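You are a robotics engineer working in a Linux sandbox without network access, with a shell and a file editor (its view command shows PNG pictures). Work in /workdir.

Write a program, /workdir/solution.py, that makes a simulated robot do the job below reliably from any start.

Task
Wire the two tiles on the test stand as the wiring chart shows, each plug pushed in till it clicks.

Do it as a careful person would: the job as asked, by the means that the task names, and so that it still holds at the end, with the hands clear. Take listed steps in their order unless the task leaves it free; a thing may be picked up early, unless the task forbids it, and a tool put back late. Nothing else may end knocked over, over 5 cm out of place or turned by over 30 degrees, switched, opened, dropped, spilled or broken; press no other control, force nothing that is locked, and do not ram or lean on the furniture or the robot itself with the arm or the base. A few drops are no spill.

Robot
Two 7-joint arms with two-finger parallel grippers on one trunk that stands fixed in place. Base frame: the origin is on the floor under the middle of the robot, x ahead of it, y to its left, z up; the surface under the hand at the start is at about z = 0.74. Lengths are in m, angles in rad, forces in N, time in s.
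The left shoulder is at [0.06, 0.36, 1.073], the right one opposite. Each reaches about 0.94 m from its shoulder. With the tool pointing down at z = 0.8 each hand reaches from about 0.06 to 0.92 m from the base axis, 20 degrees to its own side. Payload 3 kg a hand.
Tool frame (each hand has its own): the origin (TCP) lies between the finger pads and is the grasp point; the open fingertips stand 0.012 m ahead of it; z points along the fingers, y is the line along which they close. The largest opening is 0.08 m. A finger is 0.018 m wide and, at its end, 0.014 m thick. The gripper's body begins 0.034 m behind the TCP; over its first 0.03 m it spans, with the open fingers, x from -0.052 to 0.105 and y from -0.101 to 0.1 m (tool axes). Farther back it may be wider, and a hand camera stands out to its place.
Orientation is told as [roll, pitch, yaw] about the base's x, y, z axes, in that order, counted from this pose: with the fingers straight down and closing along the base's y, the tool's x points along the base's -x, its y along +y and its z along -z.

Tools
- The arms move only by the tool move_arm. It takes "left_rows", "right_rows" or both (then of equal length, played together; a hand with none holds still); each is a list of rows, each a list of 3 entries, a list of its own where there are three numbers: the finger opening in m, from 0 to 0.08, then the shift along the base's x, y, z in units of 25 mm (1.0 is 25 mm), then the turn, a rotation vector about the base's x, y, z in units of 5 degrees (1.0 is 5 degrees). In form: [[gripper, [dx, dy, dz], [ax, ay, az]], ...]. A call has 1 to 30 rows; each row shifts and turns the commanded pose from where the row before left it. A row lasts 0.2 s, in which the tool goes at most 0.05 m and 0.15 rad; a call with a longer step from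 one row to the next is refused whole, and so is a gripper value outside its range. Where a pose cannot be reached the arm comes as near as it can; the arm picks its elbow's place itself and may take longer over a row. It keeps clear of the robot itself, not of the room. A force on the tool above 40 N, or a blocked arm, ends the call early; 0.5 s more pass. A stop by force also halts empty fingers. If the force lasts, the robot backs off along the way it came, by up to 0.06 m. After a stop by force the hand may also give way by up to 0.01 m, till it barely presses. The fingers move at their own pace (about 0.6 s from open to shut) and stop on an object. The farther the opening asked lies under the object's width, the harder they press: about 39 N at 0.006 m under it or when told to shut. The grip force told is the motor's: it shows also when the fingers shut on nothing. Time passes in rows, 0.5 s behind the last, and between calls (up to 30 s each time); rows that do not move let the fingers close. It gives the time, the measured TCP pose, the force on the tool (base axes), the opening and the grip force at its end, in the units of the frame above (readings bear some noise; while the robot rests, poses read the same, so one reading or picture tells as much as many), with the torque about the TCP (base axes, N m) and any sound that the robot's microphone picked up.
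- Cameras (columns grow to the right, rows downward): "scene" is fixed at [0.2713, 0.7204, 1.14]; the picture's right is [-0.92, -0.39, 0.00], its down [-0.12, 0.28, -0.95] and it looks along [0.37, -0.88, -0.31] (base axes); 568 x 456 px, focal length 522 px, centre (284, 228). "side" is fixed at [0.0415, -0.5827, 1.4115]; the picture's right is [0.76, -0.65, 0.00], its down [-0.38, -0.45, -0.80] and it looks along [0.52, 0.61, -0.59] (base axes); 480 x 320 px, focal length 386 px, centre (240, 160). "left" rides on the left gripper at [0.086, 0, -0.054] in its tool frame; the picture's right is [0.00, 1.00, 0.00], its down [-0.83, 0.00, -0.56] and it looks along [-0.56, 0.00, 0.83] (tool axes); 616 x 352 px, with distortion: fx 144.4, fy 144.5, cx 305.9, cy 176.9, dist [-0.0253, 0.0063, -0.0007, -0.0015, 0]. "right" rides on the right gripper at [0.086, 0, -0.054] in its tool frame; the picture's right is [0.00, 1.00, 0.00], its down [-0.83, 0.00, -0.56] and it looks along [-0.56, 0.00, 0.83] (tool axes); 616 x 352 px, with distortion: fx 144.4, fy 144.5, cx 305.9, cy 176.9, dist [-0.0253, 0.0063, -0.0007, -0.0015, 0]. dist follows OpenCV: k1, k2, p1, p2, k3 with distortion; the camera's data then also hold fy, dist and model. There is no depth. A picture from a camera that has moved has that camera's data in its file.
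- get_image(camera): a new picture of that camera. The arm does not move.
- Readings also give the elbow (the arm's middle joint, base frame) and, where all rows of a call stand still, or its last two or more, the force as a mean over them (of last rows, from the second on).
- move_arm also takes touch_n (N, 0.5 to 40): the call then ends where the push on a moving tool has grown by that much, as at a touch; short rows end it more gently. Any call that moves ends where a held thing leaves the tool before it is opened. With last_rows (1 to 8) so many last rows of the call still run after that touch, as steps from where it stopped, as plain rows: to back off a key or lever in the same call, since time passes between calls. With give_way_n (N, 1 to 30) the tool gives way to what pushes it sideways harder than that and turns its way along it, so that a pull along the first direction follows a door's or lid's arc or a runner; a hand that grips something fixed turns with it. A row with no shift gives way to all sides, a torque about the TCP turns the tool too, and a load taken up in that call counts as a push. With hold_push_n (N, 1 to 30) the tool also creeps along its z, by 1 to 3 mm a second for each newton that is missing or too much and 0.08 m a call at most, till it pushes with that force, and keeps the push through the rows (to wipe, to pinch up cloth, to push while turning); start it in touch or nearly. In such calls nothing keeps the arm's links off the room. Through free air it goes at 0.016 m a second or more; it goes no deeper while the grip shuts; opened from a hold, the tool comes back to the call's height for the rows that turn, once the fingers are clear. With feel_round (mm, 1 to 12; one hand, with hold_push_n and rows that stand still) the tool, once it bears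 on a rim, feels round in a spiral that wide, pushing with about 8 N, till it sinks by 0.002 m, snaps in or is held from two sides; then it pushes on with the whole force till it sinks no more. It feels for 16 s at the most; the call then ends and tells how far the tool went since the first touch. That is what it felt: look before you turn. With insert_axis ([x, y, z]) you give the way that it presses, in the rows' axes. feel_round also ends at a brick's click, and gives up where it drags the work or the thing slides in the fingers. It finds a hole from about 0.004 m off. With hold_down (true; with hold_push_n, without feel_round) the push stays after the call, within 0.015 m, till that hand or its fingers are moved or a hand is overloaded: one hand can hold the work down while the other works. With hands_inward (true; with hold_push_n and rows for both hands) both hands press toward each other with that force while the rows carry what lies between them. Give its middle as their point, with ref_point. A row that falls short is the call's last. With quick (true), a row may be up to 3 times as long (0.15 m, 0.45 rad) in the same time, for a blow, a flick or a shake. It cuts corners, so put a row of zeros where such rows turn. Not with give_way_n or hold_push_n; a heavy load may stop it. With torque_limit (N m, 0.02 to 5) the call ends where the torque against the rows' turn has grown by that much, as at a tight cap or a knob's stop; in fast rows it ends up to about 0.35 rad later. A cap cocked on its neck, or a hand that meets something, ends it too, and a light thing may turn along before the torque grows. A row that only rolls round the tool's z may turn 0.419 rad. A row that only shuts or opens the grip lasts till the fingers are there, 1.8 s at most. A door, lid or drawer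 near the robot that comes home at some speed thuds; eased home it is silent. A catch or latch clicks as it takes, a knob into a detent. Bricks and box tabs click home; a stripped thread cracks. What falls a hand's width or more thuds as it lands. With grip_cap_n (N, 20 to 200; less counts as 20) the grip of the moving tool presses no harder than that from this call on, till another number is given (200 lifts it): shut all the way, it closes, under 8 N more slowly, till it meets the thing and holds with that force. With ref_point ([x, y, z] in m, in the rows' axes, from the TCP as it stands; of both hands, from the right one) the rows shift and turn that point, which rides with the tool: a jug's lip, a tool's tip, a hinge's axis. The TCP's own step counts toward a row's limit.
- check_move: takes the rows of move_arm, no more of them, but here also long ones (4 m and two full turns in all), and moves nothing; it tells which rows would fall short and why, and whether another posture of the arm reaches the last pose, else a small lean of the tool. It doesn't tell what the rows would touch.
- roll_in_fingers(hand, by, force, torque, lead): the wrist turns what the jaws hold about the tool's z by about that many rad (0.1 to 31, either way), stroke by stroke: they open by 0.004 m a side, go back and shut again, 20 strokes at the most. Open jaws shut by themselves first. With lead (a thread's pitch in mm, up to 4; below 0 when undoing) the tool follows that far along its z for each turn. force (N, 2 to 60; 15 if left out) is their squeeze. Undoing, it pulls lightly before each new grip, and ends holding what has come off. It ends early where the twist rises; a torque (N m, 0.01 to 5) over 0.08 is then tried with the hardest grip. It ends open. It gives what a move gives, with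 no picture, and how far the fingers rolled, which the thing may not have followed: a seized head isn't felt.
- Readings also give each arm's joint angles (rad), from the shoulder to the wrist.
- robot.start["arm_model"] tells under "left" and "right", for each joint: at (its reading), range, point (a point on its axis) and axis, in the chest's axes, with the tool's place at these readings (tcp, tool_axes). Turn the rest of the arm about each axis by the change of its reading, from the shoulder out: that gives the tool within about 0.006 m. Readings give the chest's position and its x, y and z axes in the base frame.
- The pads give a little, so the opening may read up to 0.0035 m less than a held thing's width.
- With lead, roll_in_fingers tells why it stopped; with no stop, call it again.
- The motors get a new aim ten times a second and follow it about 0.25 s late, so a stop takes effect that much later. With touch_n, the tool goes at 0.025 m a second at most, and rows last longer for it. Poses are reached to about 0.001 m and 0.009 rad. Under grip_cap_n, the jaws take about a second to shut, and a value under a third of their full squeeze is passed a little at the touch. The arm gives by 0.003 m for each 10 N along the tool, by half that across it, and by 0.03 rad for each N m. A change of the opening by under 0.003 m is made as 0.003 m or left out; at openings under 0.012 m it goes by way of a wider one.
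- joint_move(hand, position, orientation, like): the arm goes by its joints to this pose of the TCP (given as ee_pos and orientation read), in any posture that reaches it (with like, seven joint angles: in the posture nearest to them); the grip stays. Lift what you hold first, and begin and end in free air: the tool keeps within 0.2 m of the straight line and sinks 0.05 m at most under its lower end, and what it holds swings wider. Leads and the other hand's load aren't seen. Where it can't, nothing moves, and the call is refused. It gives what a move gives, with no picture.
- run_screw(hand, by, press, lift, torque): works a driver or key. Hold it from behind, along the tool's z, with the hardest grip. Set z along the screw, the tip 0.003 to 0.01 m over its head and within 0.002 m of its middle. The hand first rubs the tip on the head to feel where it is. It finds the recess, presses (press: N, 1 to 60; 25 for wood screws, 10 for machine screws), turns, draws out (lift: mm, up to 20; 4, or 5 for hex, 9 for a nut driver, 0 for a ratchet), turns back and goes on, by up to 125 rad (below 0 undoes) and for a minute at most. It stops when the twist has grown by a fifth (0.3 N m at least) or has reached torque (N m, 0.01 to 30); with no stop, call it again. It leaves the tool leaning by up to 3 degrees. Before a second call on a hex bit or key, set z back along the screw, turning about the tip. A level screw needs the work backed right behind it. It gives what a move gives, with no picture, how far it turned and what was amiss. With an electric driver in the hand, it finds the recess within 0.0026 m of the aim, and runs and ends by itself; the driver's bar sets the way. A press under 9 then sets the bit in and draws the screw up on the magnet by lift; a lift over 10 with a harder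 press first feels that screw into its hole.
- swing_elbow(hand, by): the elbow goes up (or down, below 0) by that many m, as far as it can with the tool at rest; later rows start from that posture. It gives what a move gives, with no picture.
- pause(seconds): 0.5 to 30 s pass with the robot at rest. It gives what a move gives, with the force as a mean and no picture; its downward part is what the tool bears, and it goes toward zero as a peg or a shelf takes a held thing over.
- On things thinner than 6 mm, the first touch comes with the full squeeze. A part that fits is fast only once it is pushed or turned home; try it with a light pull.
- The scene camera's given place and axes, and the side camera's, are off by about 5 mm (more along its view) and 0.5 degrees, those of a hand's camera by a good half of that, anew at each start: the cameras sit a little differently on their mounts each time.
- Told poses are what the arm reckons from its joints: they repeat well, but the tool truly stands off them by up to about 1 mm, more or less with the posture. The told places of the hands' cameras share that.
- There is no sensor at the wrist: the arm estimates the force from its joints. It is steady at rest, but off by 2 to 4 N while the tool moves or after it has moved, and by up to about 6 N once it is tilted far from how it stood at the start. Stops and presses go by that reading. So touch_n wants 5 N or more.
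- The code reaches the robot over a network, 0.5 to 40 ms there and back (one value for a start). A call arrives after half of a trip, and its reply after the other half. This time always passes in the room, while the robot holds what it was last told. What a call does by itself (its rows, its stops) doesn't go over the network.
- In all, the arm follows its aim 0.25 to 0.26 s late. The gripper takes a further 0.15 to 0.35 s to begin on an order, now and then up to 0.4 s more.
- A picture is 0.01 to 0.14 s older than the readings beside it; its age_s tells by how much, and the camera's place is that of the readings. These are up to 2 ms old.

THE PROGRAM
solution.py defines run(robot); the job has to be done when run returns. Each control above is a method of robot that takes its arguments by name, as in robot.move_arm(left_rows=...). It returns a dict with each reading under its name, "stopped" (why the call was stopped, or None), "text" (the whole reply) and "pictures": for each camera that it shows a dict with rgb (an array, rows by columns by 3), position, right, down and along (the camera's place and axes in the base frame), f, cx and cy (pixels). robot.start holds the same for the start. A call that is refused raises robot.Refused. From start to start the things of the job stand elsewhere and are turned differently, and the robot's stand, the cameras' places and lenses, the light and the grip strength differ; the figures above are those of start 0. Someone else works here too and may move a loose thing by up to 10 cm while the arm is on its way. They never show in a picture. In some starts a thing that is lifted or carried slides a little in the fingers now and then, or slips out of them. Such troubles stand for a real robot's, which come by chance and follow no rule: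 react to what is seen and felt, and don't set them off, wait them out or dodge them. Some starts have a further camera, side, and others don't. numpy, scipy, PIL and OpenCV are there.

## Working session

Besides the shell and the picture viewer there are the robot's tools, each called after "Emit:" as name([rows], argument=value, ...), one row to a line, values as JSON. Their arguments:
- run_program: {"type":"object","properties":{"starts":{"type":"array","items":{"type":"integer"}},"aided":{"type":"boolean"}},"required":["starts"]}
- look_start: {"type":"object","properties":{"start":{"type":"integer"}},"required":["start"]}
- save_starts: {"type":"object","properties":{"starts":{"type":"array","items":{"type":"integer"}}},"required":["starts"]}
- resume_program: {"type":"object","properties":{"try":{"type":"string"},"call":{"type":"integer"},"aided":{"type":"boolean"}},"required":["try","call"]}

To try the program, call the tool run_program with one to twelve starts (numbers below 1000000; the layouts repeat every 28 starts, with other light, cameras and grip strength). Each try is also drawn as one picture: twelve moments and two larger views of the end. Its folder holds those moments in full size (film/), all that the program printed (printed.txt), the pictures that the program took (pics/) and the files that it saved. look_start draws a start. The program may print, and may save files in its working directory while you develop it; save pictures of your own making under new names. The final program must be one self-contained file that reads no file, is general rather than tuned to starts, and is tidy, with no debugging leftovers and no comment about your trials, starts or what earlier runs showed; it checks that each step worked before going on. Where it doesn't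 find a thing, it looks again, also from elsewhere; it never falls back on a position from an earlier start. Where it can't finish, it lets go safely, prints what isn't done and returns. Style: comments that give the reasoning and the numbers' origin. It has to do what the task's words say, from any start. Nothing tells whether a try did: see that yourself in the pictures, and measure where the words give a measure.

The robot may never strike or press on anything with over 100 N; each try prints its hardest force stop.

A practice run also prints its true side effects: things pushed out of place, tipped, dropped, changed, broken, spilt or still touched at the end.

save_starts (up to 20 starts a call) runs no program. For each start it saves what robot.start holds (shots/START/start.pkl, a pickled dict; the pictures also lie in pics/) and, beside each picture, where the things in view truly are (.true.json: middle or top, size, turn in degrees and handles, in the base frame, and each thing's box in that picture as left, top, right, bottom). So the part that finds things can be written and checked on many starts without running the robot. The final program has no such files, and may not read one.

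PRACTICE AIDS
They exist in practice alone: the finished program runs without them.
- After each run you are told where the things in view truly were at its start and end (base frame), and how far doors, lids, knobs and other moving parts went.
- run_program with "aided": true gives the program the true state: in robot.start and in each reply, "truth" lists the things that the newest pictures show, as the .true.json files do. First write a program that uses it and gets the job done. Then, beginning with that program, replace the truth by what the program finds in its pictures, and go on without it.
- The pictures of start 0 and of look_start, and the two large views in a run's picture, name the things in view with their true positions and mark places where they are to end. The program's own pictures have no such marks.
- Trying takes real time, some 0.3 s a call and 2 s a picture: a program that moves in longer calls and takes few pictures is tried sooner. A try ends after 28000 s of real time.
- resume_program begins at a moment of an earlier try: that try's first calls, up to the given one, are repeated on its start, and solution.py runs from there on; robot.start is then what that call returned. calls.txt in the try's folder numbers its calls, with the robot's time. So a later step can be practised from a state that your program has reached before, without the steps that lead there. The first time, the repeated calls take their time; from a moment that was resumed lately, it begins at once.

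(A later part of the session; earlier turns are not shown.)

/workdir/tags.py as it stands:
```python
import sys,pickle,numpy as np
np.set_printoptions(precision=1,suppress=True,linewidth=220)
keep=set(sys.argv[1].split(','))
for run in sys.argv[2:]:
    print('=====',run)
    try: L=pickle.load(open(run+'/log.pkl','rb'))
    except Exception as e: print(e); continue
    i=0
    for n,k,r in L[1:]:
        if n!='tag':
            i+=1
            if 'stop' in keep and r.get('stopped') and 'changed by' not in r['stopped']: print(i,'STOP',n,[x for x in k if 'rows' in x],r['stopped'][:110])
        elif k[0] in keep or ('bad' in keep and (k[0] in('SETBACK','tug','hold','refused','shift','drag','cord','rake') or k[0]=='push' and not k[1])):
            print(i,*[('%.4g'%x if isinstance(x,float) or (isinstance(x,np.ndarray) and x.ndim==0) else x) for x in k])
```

Emit:
run_program(starts=[7,8,9,10,11,12,13,14,15,16,17], aided=true)

```text
start 7: the program ran to its end; ended at 535 s after 385 calls; force stops 0; side effects: none; picture: runs/017_start7/film.png
truly, at the start (base frame, m): power lead middle [0.387, 0.152, 0.743]; power plug middle [0.467, 0.221, 0.747], turned -76.0 degrees; power plug middle [0.491, 0.129, 0.747], turned -76.0 degrees; data lead middle [0.468, -0.006, 0.743]; data plug middle [0.563, 0.044, 0.747], turned -88.0 degrees; data plug middle [0.565, -0.051, 0.747], turned -88.0 degrees; data lead middle [0.44, -0.143, 0.743]; data plug middle [0.541, -0.106, 0.747], turned -96.0 degrees; data plug middle [0.531, -0.201, 0.747], turned -96.0 degrees; power lead middle [0.441, -0.315, 0.743]; power plug middle [0.547, -0.315, 0.747], turned -117.0 degrees; power plug middle [0.504, -0.4, 0.747], turned -117.0 degrees; tile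 test stand middle [0.681, -0.067, 0.801], turned -89.0 degrees; wiring chart middle [0.866, -0.089, 0.898], turned -88.0 degrees
truly, at the end (base frame, m): power lead middle [0.543, 0.029, 0.791]; power plug middle [0.623, -0.024, 0.802], turned -91.0 degrees; power plug middle [0.621, 0.091, 0.802], turned -88.0 degrees; data lead middle [0.545, 0.04, 0.784]; data plug middle [0.62, 0.153, 0.802], turned -86.0 degrees; data plug middle [0.626, -0.068, 0.802], turned -90.0 degrees; data lead middle [0.542, -0.07, 0.786]; data plug middle [0.624, 0.029, 0.802], turned -88.0 degrees; data plug middle [0.628, -0.166, 0.802], turned -89.0 degrees; power lead middle [0.551, -0.158, 0.785]; power plug middle [0.628, -0.228, 0.802], turned -89.0 degrees; power plug middle [0.625, -0.113, 0.802], turned -88.0 degrees; thumb nut middle [0.47, 0.368, 0.747], turned -90.0 degrees; thumb nut middle [0.54, 0.368, 0.747], turned -90.0 degrees; controller card middle [0.468, 0.43, 0.747], turned -90.0 degrees; buzzer middle [0.54, 0.43, 0.753], turned -90.0 degrees
All four leads clicked home.

start 8: the program ran to its end; ended at 813 s after 533 calls; force stops 0; side effects: none; picture: runs/017_start8/film.png
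truly, at the start (base frame, m): power lead middle [0.426, 0.211, 0.743]; power plug middle [0.526, 0.247, 0.747], turned -97.0 degrees; power plug middle [0.515, 0.152, 0.747], turned -96.0 degrees; data lead middle [0.563, 0.066, 0.743]; data plug middle [0.657, 0.117, 0.747], turned -88.0 degrees; data plug middle [0.66, 0.021, 0.747], turned -88.0 degrees; data lead middle [0.539, -0.078, 0.743]; data plug middle [0.647, -0.08, 0.747], turned -118.0 degrees; data plug middle [0.603, -0.165, 0.747], turned -117.0 degrees; power lead middle [0.479, -0.265, 0.743]; power plug middle [0.573, -0.217, 0.747], turned -90.0 degrees; power plug middle [0.573, -0.313, 0.747], turned -90.0 degrees; tile test stand middle [0.75, -0.071, 0.801], turned -91.0 degrees; thumb nut middle [0.59, 0.418, 0.747], turned -90.0 degrees; thumb nut middle [0.52, 0.418, 0.747], turned -90.0 degrees
truly, at the end (base frame, m): power lead middle [0.618, 0.026, 0.788]; power plug middle [0.694, -0.025, 0.802], turned -94.0 degrees; power plug middle [0.697, 0.09, 0.802], turned -89.0 degrees; data lead middle [0.62, 0.043, 0.783]; data plug middle [0.7, 0.152, 0.802], turned -89.0 degrees; data plug middle [0.695, -0.069, 0.802], turned -93.0 degrees; data lead middle [0.611, -0.068, 0.782]; data plug middle [0.697, 0.028, 0.802], turned -90.0 degrees; data plug middle [0.692, -0.167, 0.802], turned -92.0 degrees; power lead middle [0.613, -0.158, 0.788]; power plug middle [0.688, -0.229, 0.802], turned -93.0 degrees; power plug middle [0.691, -0.113, 0.802], turned -90.0 degrees; thumb nut middle [0.52, 0.418, 0.747], turned -90.0 degrees; thumb nut middle [0.59, 0.418, 0.747], turned -90.0 degrees; controller card middle [0.518, 0.48, 0.747], turned -90.0 degrees; buzzer middle [0.59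, 0.48, 0.753], turned -90.0 degrees
All four leads clicked home.

start 9: the program ran to its end; ended at 535 s after 385 calls; force stops 0; side effects: none; picture: runs/017_start9/film.png
truly, at the start (base frame, m): power lead middle [0.522, 0.281, 0.743]; power plug middle [0.628, 0.28, 0.747], turned -118.0 degrees; power plug middle [0.584, 0.195, 0.747], turned -117.0 degrees; data lead middle [0.574, 0.082, 0.743]; data plug middle [0.661, 0.145, 0.747], turned -81.0 degrees; data plug middle [0.676, 0.05, 0.747], turned -81.0 degrees; data lead middle [0.545, -0.126, 0.743]; data plug middle [0.619, -0.048, 0.747], turned -70.0 degrees; data plug middle [0.652, -0.138, 0.747], turned -70.0 degrees; power lead middle [0.519, -0.233, 0.743]; power plug middle [0.621, -0.206, 0.747], turned -102.0 degrees; power plug middle [0.601, -0.3, 0.747], turned -102.0 degrees; tile test stand middle [0.794, -0.005, 0.801], turned -85.0 degrees
truly, at the end (base frame, m): power lead middle [0.649, 0.089, 0.791]; power plug middle [0.734, 0.034, 0.802], turned -86.0 degrees; power plug middle [0.724, 0.149, 0.801], turned -83.0 degrees; data lead middle [0.653, 0.095, 0.783]; data plug middle [0.721, 0.211, 0.802], turned -84.0 degrees; data plug middle [0.739, -0.009, 0.802], turned -87.0 degrees; data lead middle [0.655, -0.017, 0.786]; data plug middle [0.731, 0.088, 0.802], turned -84.0 degrees; data plug middle [0.748, -0.107, 0.802], turned -86.0 degrees; power lead middle [0.671, -0.102, 0.784]; power plug middle [0.751, -0.169, 0.802], turned -87.0 degrees; power plug middle [0.741, -0.054, 0.802], turned -85.0 degrees; thumb nut middle [0.57, 0.468, 0.747], turned -90.0 degrees; thumb nut middle [0.64, 0.468, 0.747], turned -90.0 degrees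; controller card middle [0.568, 0.53, 0.747], turned -90.0 degrees; buzzer middle [0.64, 0.53, 0.753], turned -90.0 degrees
All four leads clicked home.

start 10: the program ran to its end; ended at 594 s after 407 calls; force stops 1, the hardest at 40 N; side effects: none; picture: runs/017_start10/film.png
truly, at the start (base frame, m): power lead middle [0.542, 0.247, 0.743]; power plug middle [0.612, 0.328, 0.747], turned -68.0 degrees; power plug middle [0.648, 0.239, 0.747], turned -68.0 degrees; data lead middle [0.556, 0.086, 0.743]; data plug middle [0.644, 0.148, 0.747], turned -81.0 degrees; data plug middle [0.659, 0.053, 0.747], turned -81.0 degrees; data lead middle [0.575, -0.096, 0.743]; data plug middle [0.67, -0.047, 0.747], turned -89.0 degrees; data plug middle [0.672, -0.143, 0.747], turned -89.0 degrees; power lead middle [0.634, -0.297, 0.743]; power plug middle [0.727, -0.246, 0.747], turned -88.0 degrees; power plug middle [0.731, -0.341, 0.747], turned -88.0 degrees; thumb nut middle [0.57, 0.468, 0.747], turned -90.0 degrees
truly, at the end (base frame, m): power lead middle [0.651, 0.148, 0.79]; power plug middle [0.735, 0.098, 0.802], turned -87.0 degrees; power plug middle [0.725, 0.212, 0.802], turned -82.0 degrees; data lead middle [0.654, 0.156, 0.783]; data plug middle [0.722, 0.274, 0.802], turned -83.0 degrees; data plug middle [0.742, 0.054, 0.802], turned -87.0 degrees; data lead middle [0.669, 0.05, 0.78]; data plug middle [0.751, -0.043, 0.802], turned -86.0 degrees; data plug middle [0.733, 0.151, 0.802], turned -84.0 degrees; power lead middle [0.674, -0.042, 0.785]; power plug middle [0.755, -0.105, 0.801], turned -86.0 degrees; power plug middle [0.745, 0.01, 0.802], turned -85.0 degrees; thumb nut middle [0.57, 0.468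, 0.747], turned -90.0 degrees; thumb nut middle [0.64, 0.468, 0.747], turned -90.0 degrees; controller card middle [0.568, 0.53, 0.747], turned -90.0 degrees; buzzer middle [0.64, 0.53, 0.753], turned -90.0 degrees
All four leads clicked home.

start 11: the program ran to its end; ended at 617 s after 425 calls; force stops 0; side effects: none; picture: runs/017_start11/film.png
truly, at the start (base frame, m): power lead middle [0.581, 0.353, 0.743]; power plug middle [0.687, 0.35, 0.747], turned -118.0 degrees; power plug middle [0.642, 0.266, 0.747], turned -118.0 degrees; data lead middle [0.519, 0.102, 0.743]; data plug middle [0.627, 0.101, 0.747], turned -117.0 degrees; data plug middle [0.583, 0.015, 0.747], turned -117.0 degrees; data lead middle [0.578, -0.045, 0.743]; data plug middle [0.69, -0.038, 0.747], turned -118.0 degrees; data plug middle [0.645, -0.123, 0.747], turned -118.0 degrees; power lead middle [0.509, -0.178, 0.743]; power plug middle [0.614, -0.194, 0.747], turned -126.0 degrees; power plug middle [0.558, -0.272, 0.747], turned -126.0 degrees; tile test stand middle [0.786, 0.014, 0.801], turned -87.0 degrees; thumb nut middle [0.64, 0.468, 0.747], turned -90.0 degrees; thumb nut middle [0.57, 0.468, 0.747], turned -90.0 degrees
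truly, at the end (base frame, m): power lead middle [0.683, 0.077, 0.802]; power plug middle [0.727, 0.056, 0.802], turned -83.0 degrees; power plug middle [0.722, 0.171, 0.802], turned -86.0 degrees; data lead middle [0.648, 0.119, 0.784]; data plug middle [0.72, 0.233, 0.802], turned -86.0 degrees; data plug middle [0.731, 0.012, 0.802], turned -89.0 degrees; data lead middle [0.647, 0.003, 0.785]; data plug middle [0.726, 0.109, 0.802], turned -87.0 degrees; data plug middle [0.736, -0.086, 0.802], turned -88.0 degrees; power lead middle [0.658, -0.079, 0.785]; power plug middle [0.737, -0.148, 0.802], turned -89.0 degrees; power plug middle [0.731, -0.033, 0.802], turned -87.0 degrees; thumb nut middle [0.57, 0.468, 0.747], turned -90.0 degrees; thumb nut middle [0.64, 0.468, 0.747], turned -90.0 degrees; controller card middle [0.568, 0.53, 0.747], turned -90.0 degrees; buzzer middle [0.64, 0.53, 0.753], turned -90.0 degrees
All four leads clicked home.

start 12: the program ran to its end; ended at 591 s after 425 calls; force stops 0; side effects: none; picture: runs/017_start12/film.png
truly, at the start (base frame, m): power lead middle [0.541, 0.116, 0.743]; power plug middle [0.609, 0.198, 0.747], turned -67.0 degrees; power plug middle [0.647, 0.11, 0.747], turned -67.0 degrees; data lead middle [0.636, 0.181, 0.743]; data plug middle [0.735, 0.223, 0.747], turned -93.0 degrees; data plug middle [0.729, 0.128, 0.747], turned -93.0 degrees; data lead middle [0.619, -0.064, 0.743]; data plug middle [0.704, 0.003, 0.747], turned -78.0 degrees; data plug middle [0.724, -0.091, 0.747], turned -78.0 degrees; power lead middle [0.706, -0.3, 0.743]; power plug middle [0.8, -0.251, 0.747], turned -89.0 degrees; power plug middle [0.802, -0.347, 0.747], turned -89.0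 degrees; thumb nut middle [0.62, 0.468, 0.747], turned -90.0 degrees; thumb nut middle [0.69, 0.468, 0.747], turned -90.0 degrees; tile test stand middle [0.829, 0.049, 0.801], turned -89.0 degrees; controller card middle [0.618, 0.53, 0.747], turned -90.0 degrees
truly, at the end (base frame, m): power lead middle [0.677, 0.15, 0.784]; power plug middle [0.768, 0.208, 0.801], turned -89.0 degrees; power plug middle [0.77, 0.093, 0.802], turned -89.0 degrees; data lead middle [0.695, 0.158, 0.781]; data plug middle [0.77, 0.27, 0.802], turned -87.0 degrees; data plug middle [0.774, 0.049, 0.802], turned -91.0 degrees; data lead middle [0.69, 0.047, 0.784]; data plug middle [0.772, 0.146, 0.802], turned -88.0 degrees; data plug middle [0.775, -0.049, 0.802], turned -90.0 degrees; power lead middle [0.696, -0.046, 0.785]; power plug middle [0.774, -0.111, 0.802], turned -90.0 degrees; power plug middle [0.772, 0.005, 0.802], turned -90.0 degrees; thumb nut middle [0.62, 0.468, 0.747], turned -90.0 degrees; controller card middle [0.618, 0.53, 0.747], turned -90.0 degrees; thumb nut middle [0.69, 0.468, 0.747], turned -90.0 degrees; buzzer middle [0.69, 0.53, 0.753], turned -90.0 degrees
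All four leads clicked home.

start 13: the program ran to its end; ended at 654 s after 447 calls; force stops 0; side effects: none; picture: runs/017_start13/film.png
truly, at the start (base frame, m): power lead middle [0.52, 0.184, 0.743]; power plug middle [0.619, 0.222, 0.747], turned -96.0 degrees; power plug middle [0.609, 0.126, 0.747], turned -96.0 degrees; data lead middle [0.531, 0.054, 0.743]; data plug middle [0.639, 0.05, 0.747], turned -119.0 degrees; data plug middle [0.593, -0.035, 0.747], turned -119.0 degrees; data lead middle [0.537, -0.182, 0.743]; data plug middle [0.629, -0.14, 0.747], turned -86.0 degrees; data plug middle [0.637, -0.236, 0.747], turned -85.0 degrees; power lead middle [0.474, -0.29, 0.743]; power plug middle [0.568, -0.242, 0.747], turned -90.0 degrees; power plug middle [0.569, -0.338, 0.747], turned -90.0 degrees; thumb nut middle [0.57, 0.368, 0.747], turned -90.0 degrees; thumb nut middle [0.64, 0.368, 0.747], turned -90.0 degrees
truly, at the end (base frame, m): power lead middle [0.631, -0.044, 0.789]; power plug middle [0.717, -0.092, 0.802], turned -85.0 degrees; power plug middle [0.702, 0.021, 0.801], turned -80.0 degrees; data lead middle [0.633, -0.035, 0.784]; data plug middle [0.697, 0.083, 0.802], turned -81.0 degrees; data plug middle [0.724, -0.136, 0.802], turned -85.0 degrees; data lead middle [0.641, -0.142, 0.783]; data plug middle [0.713, -0.04, 0.802], turned -82.0 degrees; data plug middle [0.737, -0.233, 0.802], turned -84.0 degrees; power lead middle [0.645, -0.25, 0.786]; power plug middle [0.729, -0.18, 0.802], turned -83.0 degrees; power plug middle [0.743, -0.295, 0.802], turned -83.0 degrees; thumb nut middle [0.57, 0.368, 0.747], turned -90.0 degrees; controller card middle [0.568, 0.43, 0.747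], turned -90.0 degrees; thumb nut middle [0.64, 0.368, 0.747], turned -90.0 degrees; buzzer middle [0.64, 0.43, 0.753], turned -90.0 degrees
All four leads clicked home.

start 14: the program ran to its end; ended at 631 s after 430 calls; force stops 0; side effects: none; picture: runs/017_start14/film.png
truly, at the start (base frame, m): power lead middle [0.48, 0.23, 0.743]; power plug middle [0.558, 0.302, 0.747], turned -74.0 degrees; power plug middle [0.585, 0.21, 0.747], turned -74.0 degrees; data lead middle [0.49, 0.109, 0.743]; data plug middle [0.594, 0.138, 0.747], turned -101.0 degrees; data plug middle [0.576, 0.043, 0.747], turned -101.0 degrees; data lead middle [0.511, -0.083, 0.743]; data plug middle [0.604, -0.03, 0.747], turned -87.0 degrees; data plug middle [0.61, -0.126, 0.747], turned -87.0 degrees; power lead middle [0.558, -0.353, 0.743]; power plug middle [0.611, -0.261, 0.747], turned -57.0 degrees; power plug middle [0.664, -0.341, 0.747], turned -57.0 degrees; tile test stand middle [0.71, 0.069, 0.801], turned -89.0 degrees; wiring chart middle [0.879, 0.02, 0.898], turned -90.0 degrees; thumb nut middle [0.54, 0.468, 0.747], turned -90.0 degrees
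truly, at the end (base frame, m): power lead middle [0.57, 0.171, 0.792]; power plug middle [0.652, 0.113, 0.802], turned -91.0 degrees; power plug middle [0.649, 0.227, 0.801], turned -86.0 degrees; data lead middle [0.575, 0.177, 0.783]; data plug middle [0.65, 0.29, 0.802], turned -87.0 degrees; data plug middle [0.655, 0.069, 0.802], turned -91.0 degrees; data lead middle [0.582, 0.069, 0.781]; data plug middle [0.657, -0.029, 0.802], turned -90.0 degrees; data plug middle [0.653, 0.166, 0.802], turned -88.0 degrees; power lead middle [0.58, -0.023, 0.783]; power plug middle [0.657, -0.091, 0.802], turned -91.0 degrees; power plug middle [0.654, 0.024, 0.801], turned -87.0 degrees; thumb nut middle [0.47, 0.468, 0.747], turned -90.0 degrees; thumb nut middle [0.54, 0.468, 0.747], turned -90.0 degrees; controller card middle [0.468, 0.53, 0.747], turned -90.0 degrees; buzzer middle [0.54, 0.53, 0.753], turned -90.0 degrees
All four leads clicked home.

start 15: the program ran to its end; ended at 555 s after 393 calls; force stops 0; side effects: none; picture: runs/017_start15/film.png
truly, at the start (base frame, m): power lead middle [0.493, 0.216, 0.743]; power plug middle [0.581, 0.275, 0.747], turned -83.0 degrees; power plug middle [0.592, 0.179, 0.747], turned -83.0 degrees; data lead middle [0.512, 0.089, 0.743]; data plug middle [0.618, 0.11, 0.747], turned -105.0 degrees; data plug middle [0.593, 0.018, 0.747], turned -105.0 degrees; data lead middle [0.57, -0.036, 0.743]; data plug middle [0.674, -0.005, 0.747], turned -93.0 degrees; data plug middle [0.657, -0.095, 0.747], turned -102.0 degrees; power lead middle [0.556, -0.144, 0.743]; power plug middle [0.662, -0.158, 0.747], turned -120.0 degrees; power plug middle [0.61, -0.235, 0.747], turned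 -124.0 degrees; tile test stand middle [0.785, 0.067, 0.801], turned -84.0 degrees; thumb nut middle [0.57, 0.468, 0.747], turned -90.0 degrees
truly, at the end (base frame, m): power lead middle [0.639, 0.151, 0.789]; power plug middle [0.723, 0.105, 0.802], turned -85.0 degrees; power plug middle [0.71, 0.219, 0.802], turned -81.0 degrees; data lead middle [0.639, 0.162, 0.785]; data plug middle [0.705, 0.281, 0.802], turned -81.0 degrees; data plug middle [0.73, 0.062, 0.802], turned -86.0 degrees; data lead middle [0.646, 0.054, 0.784]; data plug middle [0.719, 0.158, 0.802], turned -83.0 degrees; data plug middle [0.741, -0.036, 0.802], turned -85.0 degrees; power lead middle [0.662, -0.036, 0.789]; power plug middle [0.745, -0.097, 0.802], turned -85.0 degrees; power plug middle [0.733, 0.017, 0.802], turned -83.0 degrees; thumb nut middle [0.57, 0.468, 0.747], turned -90.0 degrees; thumb nut middle [0.64, 0.468, 0.747], turned -90.0 degrees; controller card middle [0.568, 0.53, 0.747], turned -90.0 degrees; buzzer middle [0.64, 0.53, 0.753], turned -90.0 degrees
All four leads clicked home.

start 16: the program ran to its end; ended at 786 s after 553 calls; force stops 1, the hardest at 40 N; side effects: none; picture: runs/017_start16/film.png
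truly, at the start (base frame, m): power lead middle [0.651, 0.275, 0.743]; power plug middle [0.757, 0.275, 0.747], turned -117.0 degrees; power plug middle [0.714, 0.189, 0.747], turned -117.0 degrees; data lead middle [0.574, 0.004, 0.744]; data plug middle [0.656, 0.078, 0.747], turned -67.0 degrees; data plug middle [0.677, -0.013, 0.747], turned -73.0 degrees; data lead middle [0.592, -0.099, 0.743]; data plug middle [0.696, -0.082, 0.747], turned -107.0 degrees; data plug middle [0.671, -0.174, 0.747], turned -108.0 degrees; power lead middle [0.516, -0.261, 0.743]; power plug middle [0.596, -0.193, 0.747], turned -76.0 degrees; power plug middle [0.619, -0.286, 0.747], turned -76.0 degrees; thumb nut middle [0.62, 0.418, 0.747], turned -90.0 degrees; thumb nut middle [0.69, 0.418, 0.747], turned -90.0 degrees; tile test stand middle [0.81, -0.018, 0.801], turned -90.0 degrees; buzzer middle [0.69, 0.48, 0.753], turned -90.0 degrees
truly, at the end (base frame, m): power lead middle [0.716, 0.051, 0.806]; power plug middle [0.762, 0.029, 0.802], turned -94.0 degrees; power plug middle [0.767, 0.144, 0.802], turned -91.0 degrees; data lead middle [0.689, 0.098, 0.785]; data plug middle [0.772, 0.206, 0.802], turned -91.0 degrees; data plug middle [0.763, -0.015, 0.802], turned -95.0 degrees; data lead middle [0.689, -0.01, 0.78]; data plug middle [0.758, -0.113, 0.802], turned -95.0 degrees; data plug middle [0.766, 0.082, 0.802], turned -90.0 degrees; power lead middle [0.681, -0.101, 0.786]; power plug middle [0.754, -0.175, 0.802], turned -93.0 degrees; power plug middle [0.758, -0.059, 0.802], turned -92.0 degrees; thumb nut middle [0.62, 0.418, 0.747], turned -90.0 degrees; controller card middle [0.618, 0.48, 0.747], turned -90.0 degrees; thumb nut middle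 [0.69, 0.418, 0.747], turned -90.0 degrees; sign surround middle [0.53, 0.585, 0.752], turned -90.0 degrees
All four leads clicked home.

start 17: the program ran to its end; ended at 538 s after 388 calls; force stops 1, the hardest at 40 N; side effects: none; picture: runs/017_start17/film.png
truly, at the start (base frame, m): power lead middle [0.482, 0.159, 0.743]; power plug middle [0.571, 0.217, 0.747], turned -84.0 degrees; power plug middle [0.581, 0.122, 0.747], turned -84.0 degrees; data lead middle [0.565, 0.0, 0.744]; data plug middle [0.67, 0.025, 0.747], turned -103.0 degrees; data plug middle [0.648, -0.069, 0.747], turned -103.0 degrees; data lead middle [0.558, -0.068, 0.743]; data plug middle [0.656, -0.023, 0.747], turned -92.0 degrees; data plug middle [0.653, -0.119, 0.747], turned -91.0 degrees; power lead middle [0.531, -0.192, 0.743]; power plug middle [0.637, -0.189, 0.747], turned -115.0 degrees; power plug middle [0.597, -0.276, 0.747], turned -115.0 degrees; tile test stand middle [0.771, 0.016, 0.801], turned -89.0 degrees; thumb nut middle [0.57, 0.468, 0.747], turned -90.0 degrees
truly, at the end (base frame, m): power lead middle [0.62, 0.117, 0.785]; power plug middle [0.71, 0.175, 0.802], turned -89.0 degrees; power plug middle [0.713, 0.059, 0.802], turned -89.0 degrees; data lead middle [0.645, 0.127, 0.78]; data plug middle [0.715, 0.016, 0.802], turned -91.0 degrees; data plug middle [0.712, 0.237, 0.802], turned -88.0 degrees; data lead middle [0.632, 0.015, 0.782]; data plug middle [0.714, 0.113, 0.802], turned -88.0 degrees; data plug middle [0.717, -0.082, 0.802], turned -91.0 degrees; power lead middle [0.639, -0.076, 0.788]; power plug middle [0.717, -0.145, 0.802], turned -90.0 degrees; power plug middle [0.715, -0.029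, 0.802], turned -88.0 degrees; thumb nut middle [0.57, 0.468, 0.747], turned -90.0 degrees; thumb nut middle [0.64, 0.468, 0.747], turned -90.0 degrees; controller card middle [0.568, 0.53, 0.747], turned -90.0 degrees; buzzer middle [0.64, 0.53, 0.753], turned -90.0 degrees
All four leads clicked home.
```

```bash
cd /workdir; export OMP_NUM_THREADS=1; ls runs | tail -30; python3 chk.py runs/017_*; python3 tags.py stop,bad runs/017_* | cut -c1-220; wc -l src/*.py
```

```text
012_start1
013_start2
013_start3
013_start4
013_start5
013_start6
013_start7
013_start8
013_start9
014_start0
014_start2
015_start1
015_start2
015_start3
015_start4
015_start5
015_start6
016_start3
016_start6
017_start10
017_start11
017_start12
017_start13
017_start14
017_start15
017_start16
017_start17
017_start7
017_start8
017_start9
017_start10 OK  d (13, 16) 408 {'shift': 1} stops 1
017_start11 OK  d (12, 14) 426 {'SETBACK': 1, 'shift': 2} 
017_start12 OK  d (12, 16) 426 {'SETBACK': 1, 'drag': 2} 
017_start13 OK  d (11, 14) 448 {'SETBACK': 1, 'push-': 1, 'drag': 1} 
017_start14 OK  d (12, 14) 431 {'SETBACK': 1, 'push-': 1, 'shift': 1} 
017_start15 OK  d (12, 16) 394 {'push-': 1} 
017_start16 OK  d (12, 15) 554 {'SETBACK': 2, 'push-': 2, 'shift': 1, 'drag': 1} stops 1
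017_start17 OK  d (12, 15) 389 {} stops 1
017_start7 OK  d (12, 15) 386 {} 
017_start8 OK  d (12, 16) 534 {'SETBACK': 3, 'shift': 1, 'drag': 1} 
017_start9 OK  d (11, 14) 386 {} 
===== runs/017_start10
49 shift r(-194 89 h18) [-210.  130.] -18 True
124 STOP move_arm ['right_rows'] stopped in row 4 (right hand): the force on the tool passed its limit at 40 N (the readings are from after the
===== runs/017_start11
262 shift r(-329 37 h35) [-50. 160.] -47 False
269 SETBACK the plug lies too near the stand
274 shift r(-329 37 h35) [-50. 160.] -47 False
===== runs/017_start12
133 drag left r(-71 85 h-23) [-96.8 153.6] [-180.  210.] -18
137 cord 0.0025 [-0.1 -0.8  0.7] [-0.7 -0.8  3.2]
270 drag left r(-66 131 h-42) [-94.4 161.9] [-70. 200.] -45
274 cord 0.0019 [-0.6 -0.4  0.5] [-0.5  1.1  0.4]
330 SETBACK the plug lies too near the stand
===== runs/017_start13
208 push False None  -0:2 2:10 4:10 4:14 4:20 4:24 5:31 tcp d 24.9
219 SETBACK the plug sits askew in the fingers
223 drag left y(-107 116 h33) [-82.9 149.1] [-90. 200.] 246
228 cord 0.0021 [-0.2 -0.3  0.6] [ 0.2 -0.6  1.6]
===== runs/017_start14
49 shift r(-143 80 h15) [-160.  150.] -15 True
121 SETBACK the plug sits askew in the fingers
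234 push False None  -2:4 -2:17 tcp d 32.6
===== runs/017_start15
76 push False None  -3:8 -3:23 tcp d 34.3
===== runs/017_start16
60 shift r(-207 55 h-26) [-240.  100.] 26 True
164 STOP move_arm ['left_rows'] stopped in row 2 (right hand): the force on the tool passed its limit at 40 N (the readings are from after the
164 push False stopped in row 2 (right hand): the force on the tool passed its limit at 40 N (the readings are from after the stop); the commanded pose is now the measured one  -0:0 2:6 4:8 4:13 5:18 5:21 6:25 9:24 9:29 
188 push False None  -0:0 3:5 4:8 6:8 6:14 7:19 7:23 9:22 12:20 14:20 17:17 18:21 20:21 22:20 24:22 26:21 tcp d 2.4
199 SETBACK the plug sits askew in the fingers
245 SETBACK the test stand has moved
408 drag left r(-285 27 h17) [-262.9   95.1] [  0. 190.] 12
412 cord 0.0022 [-0.2 -0.1  0.2] [-0.7  1.1  2.9]
===== runs/017_start17
271 STOP move_arm ['left_rows'] stopped in row 2 (left hand): the force on the tool passed its limit at 40 N (the readings are from after the 
===== runs/017_start7
===== runs/017_start8
76 SETBACK the plug sits askew in the fingers
90 shift y(12 62 h-29) [ 20. 100.] 29 True
135 SETBACK the plug sits askew in the fingers
304 SETBACK the plug sits askew in the fingers
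308 drag left y(-106 110 h38) [-79.  141.3] [-90. 200.] 56
313 cord 0.0024 [-0.   0.2  0. ] [2.3 0.5 1.5]
===== runs/017_start9
   18 src/dev.py
   80 src/hand.py
  564 src/job.py
   91 src/motion.py
   43 src/things.py
  364 src/vision.py
 1160 total
```

```bash
cd /workdir; cat src/motion.py src/things.py src/hand.py
```

```text
import numpy as np, cv2, pickle
from scipy.spatial.transform import Rotation

UP = np.array([0.0, 0.0, 1.0])

def along(heading):
    return np.array([np.cos(heading), np.sin(heading), 0.0])

def turn(vector):
    return cv2.Rodrigues(np.asarray(vector, float))[0]

def turn_between(a, b):
    return Rotation.from_matrix(b @ a.T).as_rotvec()

DOWN = np.diag([-1.0, 1.0, -1.0])

def leaning(heading, tilt):
    return turn(UP * heading) @ turn([0, -tilt, 0]) @ DOWN

def between(a, b, step, angle):
    shift, spin = b[0] - a[0], turn_between(a[1], b[1])
    n = int(max(1, np.ceil(np.linalg.norm(shift) / step), np.ceil(np.linalg.norm(spin) / angle)))
    return [(a[0] + shift * k / n, turn(spin * k / n) @ a[1]) for k in range(1, n + 1)]

class Chain:
    def __init__(self, start, name):
        model = start["arm_model"][name]
        self.side = 1 if name == "left" else -1
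        self.origin = np.array(start["chest position"])
        self.at, self.range = np.array(model["at"]), np.array(model["range"])
        self.points, self.axes = np.array(model["point"]), np.array(model["axis"])
        self.axes /= np.linalg.norm(self.axes, axis=1)[:, None]
        self.tcp, self.tool = np.array(model["tcp"]), np.array(model["tool_axes"]).T
        self.shoulder = self.origin + self.points[0]

    def forward(self, q):
        R, t, points, axes = np.eye(3), self.origin, [], []
        for point, axis, angle in zip(self.points, self.axes, q - self.at):
            points.append(R @ point + t)
            axes.append(R @ axis)
            R = R @ turn(axis * angle)
            t = points[-1] - R @ point
        return R @ self.tcp + t, R @ self.tool, np.array(points), np.array(axes)

    def solve(self, q, pose, swing=None, rounds=4):
        for _ in range(rounds):
            p, R, points, axes = self.forward(q)
            miss = np.r_[pose[0] - p, 0.3 * cv2.Rodrigues(pose[1] @ R.T)[0].ravel()]
            J, error = np.vstack([np.cross(axes, p - points).T, 0.3 * axes.T]), miss
            if swing is not None:
                out = np.cross(UP, points[4] - self.shoulder)
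                out *= self.side / np.linalg.norm(out)
                row = np.cross(axes, points[3] - points) @ out * (np.arange(7) < 3)
                J = np.vstack([J, 0.1 * row])
                error = np.r_[miss, 0.1 * (swing - (points[3] - self.shoulder) @ out)]
            step = J.T @ np.linalg.solve(J @ J.T + 2e-5 * np.eye(len(J)), error)
            size = np.abs(step).max()
            q = np.clip(q + step * min(1.0, 0.3 / (size + 1e-9)), *self.range.T)
            if size < 2e-3:
                break
        return q, np.linalg.norm(miss), points

    def posture(self, pose, swing):
        reach = pose[0] - self.shoulder
        azimuth = np.arctan2(reach[1], reach[0])
        heading = np.arctan2(-pose[1][1, 0], -pose[1][0, 0])
        q = np.array([-self.side * azimuth, 0.5, 0, 1.9, 0, 0.6, self.side * (heading - azimuth)])
        return self.solve(q, pose, swing, 40)

    def room(self, q, miss, points):
        """Least reserve"""
        joints = min((q - self.range[:, 0]).min(), (self.range[:, 1] - q).min())
        bend = q[3] - 0.55
        lane = 0.40 - max(self.side * points[3, 1], self.side * points[3:5, 1].mean())
        return min(joints - 0.1, bend, 4 * lane, 0.15) - 100 * max(0, miss - 0.003)

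    def plan(self, poses):
        best = (-np.inf, None)
        path = [p for a, b in zip(poses, poses[1:]) for p in between(a, b, 0.04, 0.15)]
        for swing in (0, -0.05, 0.05, -0.1, 0.1, -0.16):
            first = state = self.posture(poses[0], swing)
            score = self.room(*state)
            for pose in path:
                if score <= best[0]:
                    break
                state = self.solve(state[0], pose)
                score = min(score, self.room(*state))
            score -= 0.5 * abs(swing)
            if score > best[0]:
                best = (score, first[0])
        return best

rad = np.radians
SOCKETS = {"tile A IN": -0.222, "tile A 5V": -0.160, "tile A OUT": -0.098, "driver 5V A": -0.044, "driver DATA": 0.0,
           "driver 5V B": 0.044, "tile B IN": 0.098, "tile B 5V": 0.160, "tile B OUT": 0.222}
CHART = [("yellow", ("tile A IN", "driver DATA")), ("yellow", ("tile A OUT", "tile B IN")),
         ("red", ("tile A 5V", "driver 5V A")), ("red", ("driver 5V B", "tile B 5V"))]
TABLE = 0.74
TILT = rad(23)
WIDTH = {"yellow": 0.0151, "red": 0.0125}

def wrap(a):
    return (a + np.pi) % (2 * np.pi) - np.pi

def grid(*spans):
    axes = [np.linspace(a, b, int(np.ceil((b - a) / 0.012)) + 1) for a, b in spans]
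    return np.stack(np.meshgrid(*axes), -1).reshape(-1, 3)

HULL = np.vstack([grid((-0.022, 0.022), (-0.101, 0.101), (-0.046, -0.034)), grid((-0.032, 0.032), (-0.101, 0.101), (-0.11, -0.058)),
                  grid((-0.052, -0.03), (-0.03, 0.03), (-0.08, -0.044)), grid((0.075, 0.11), (-0.02, 0.02), (-0.09, -0.05)),
                  grid((-0.009, 0.009), (-0.033, 0.033), (-0.034, 0.012))])

FOOTPRINT = np.vstack([grid((-0.014, 0.014), (-0.008, 0.008), (0, 0)), grid((-0.024, 0.024), (-0.004, 0.004), (0, 0))])

class Stand:
    def __init__(self, origin, heading):
        self.origin, self.heading = np.array(origin, float), heading
        self.inward, self.right = along(heading), along(heading - np.pi / 2)
        self.axes = np.array([self.right, -self.inward, UP])

    def point(self, u, d=0.0, h=0.0):
        return self.origin + np.array([u, d, h]) @ self.axes

    def local(self, p):
        return (p - self.origin) @ self.axes.T

class Plug:
    def __init__(self, colour, centre, heading, pitch=0.0, socket=None):
        self.colour, self.centre, self.heading, self.pitch = colour, np.array(centre, float), wrap(heading), pitch
        self.socket, self.likeness = socket, 0.0
        self.axes = turn(UP * heading) @ turn([0, -pitch, 0])

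    def near(self, other):
        return np.linalg.norm(self.centre - other.centre) < 0.013

class Setback(Exception):
    """A step did not work. The job looks again and goes on from what it sees."""


STILL = (np.zeros(3), np.zeros(3))


class Hand:
    def __init__(self, robot, readings, name):
        self.robot, self.readings, self.name = robot, readings, name
        self.chain = Chain(robot.start, name)
        self.side = self.chain.side
        self.opening = 0.08
        self.lens = Lens(robot.start["pictures"][name], self.pose)
        self.stand, self.clicked = None, False

    def read(self, what):
        return np.array(self.readings[self.name + "_" + what])

    @property
    def pose(self):
        return self.read("ee_pos"), Rotation.from_euler("xyz", self.read("orientation")).as_matrix() @ DOWN

    @property
    def holding(self):
        return self.opening == 0 and self.read("width") > 0.0015

    def play(self, steps, **options):
        rows = [[self.opening, (shift / 0.025).tolist(), (np.degrees(spin) / 5).tolist()] for shift, spin in steps]
        for i in range(0, len(rows), 30):
            reply = self.robot.move_arm(**{self.name + "_rows": rows[i:i + 30]}, **options)
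            self.readings.update(reply)
            self.clicked |= "snap" in reply.get("heard", "")
            if reply["stopped"]:
                break
        return reply

    def nudge(self, shift):
        rows = int(np.linalg.norm(shift) / 0.0013) + 1
        return self.play([(shift / rows, np.zeros(3))] * rows)["stopped"]

    def move(self, *poses, **options):
        path = [self.pose]
        for pose in poses:
            path += between(path[-1], pose, 0.04, 0.13)
        return self.play([(b[0] - a[0], turn_between(a[1], b[1])) for a, b in zip(path, path[1:])], **options)["stopped"]

    def reach(self, *poses, **options):
        stopped = self.move(*poses, **options)
        if np.linalg.norm(self.pose[0] - poses[-1][0]) > 0.005:
            raise Setback(f"the {self.name} hand did not arrive: {stopped}")

    def grip(self, opening):
        self.opening = opening
        self.play([STILL])

    def can_follow(self, poses):
        return self.chain.plan(poses)[0] > -0.05

    def travel(self, *poses):
        if self.pose[0][2] < FREE_AIR - 0.01:
            self.reach(at_height(self.pose, FREE_AIR))
        place, axes = poses[0]
        try:
            self.readings.update(self.robot.joint_move(hand=self.name, position=place.tolist(), like=self.chain.plan(poses)[1].tolist(),
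                                                       orientation=Rotation.from_matrix(axes @ DOWN).as_euler("xyz").tolist()))
        except self.robot.Refused as refusal:
            TAG('refused', self.name, str(refusal)[:100])
        if np.linalg.norm(self.pose[0] - place) > 0.005:
            self.reach(poses[0])

    def park(self):
        pose = (np.array([0.47, 0.33 * self.side, 1.08]), DOWN)
        if np.linalg.norm(self.pose[0] - pose[0]) > 0.01:
            self.travel(pose)

    def look(self):
        self.play([STILL])
        return View(self.robot.get_image(camera=self.name)["pictures"][self.name]["rgb"], self.lens, self.pose)
```

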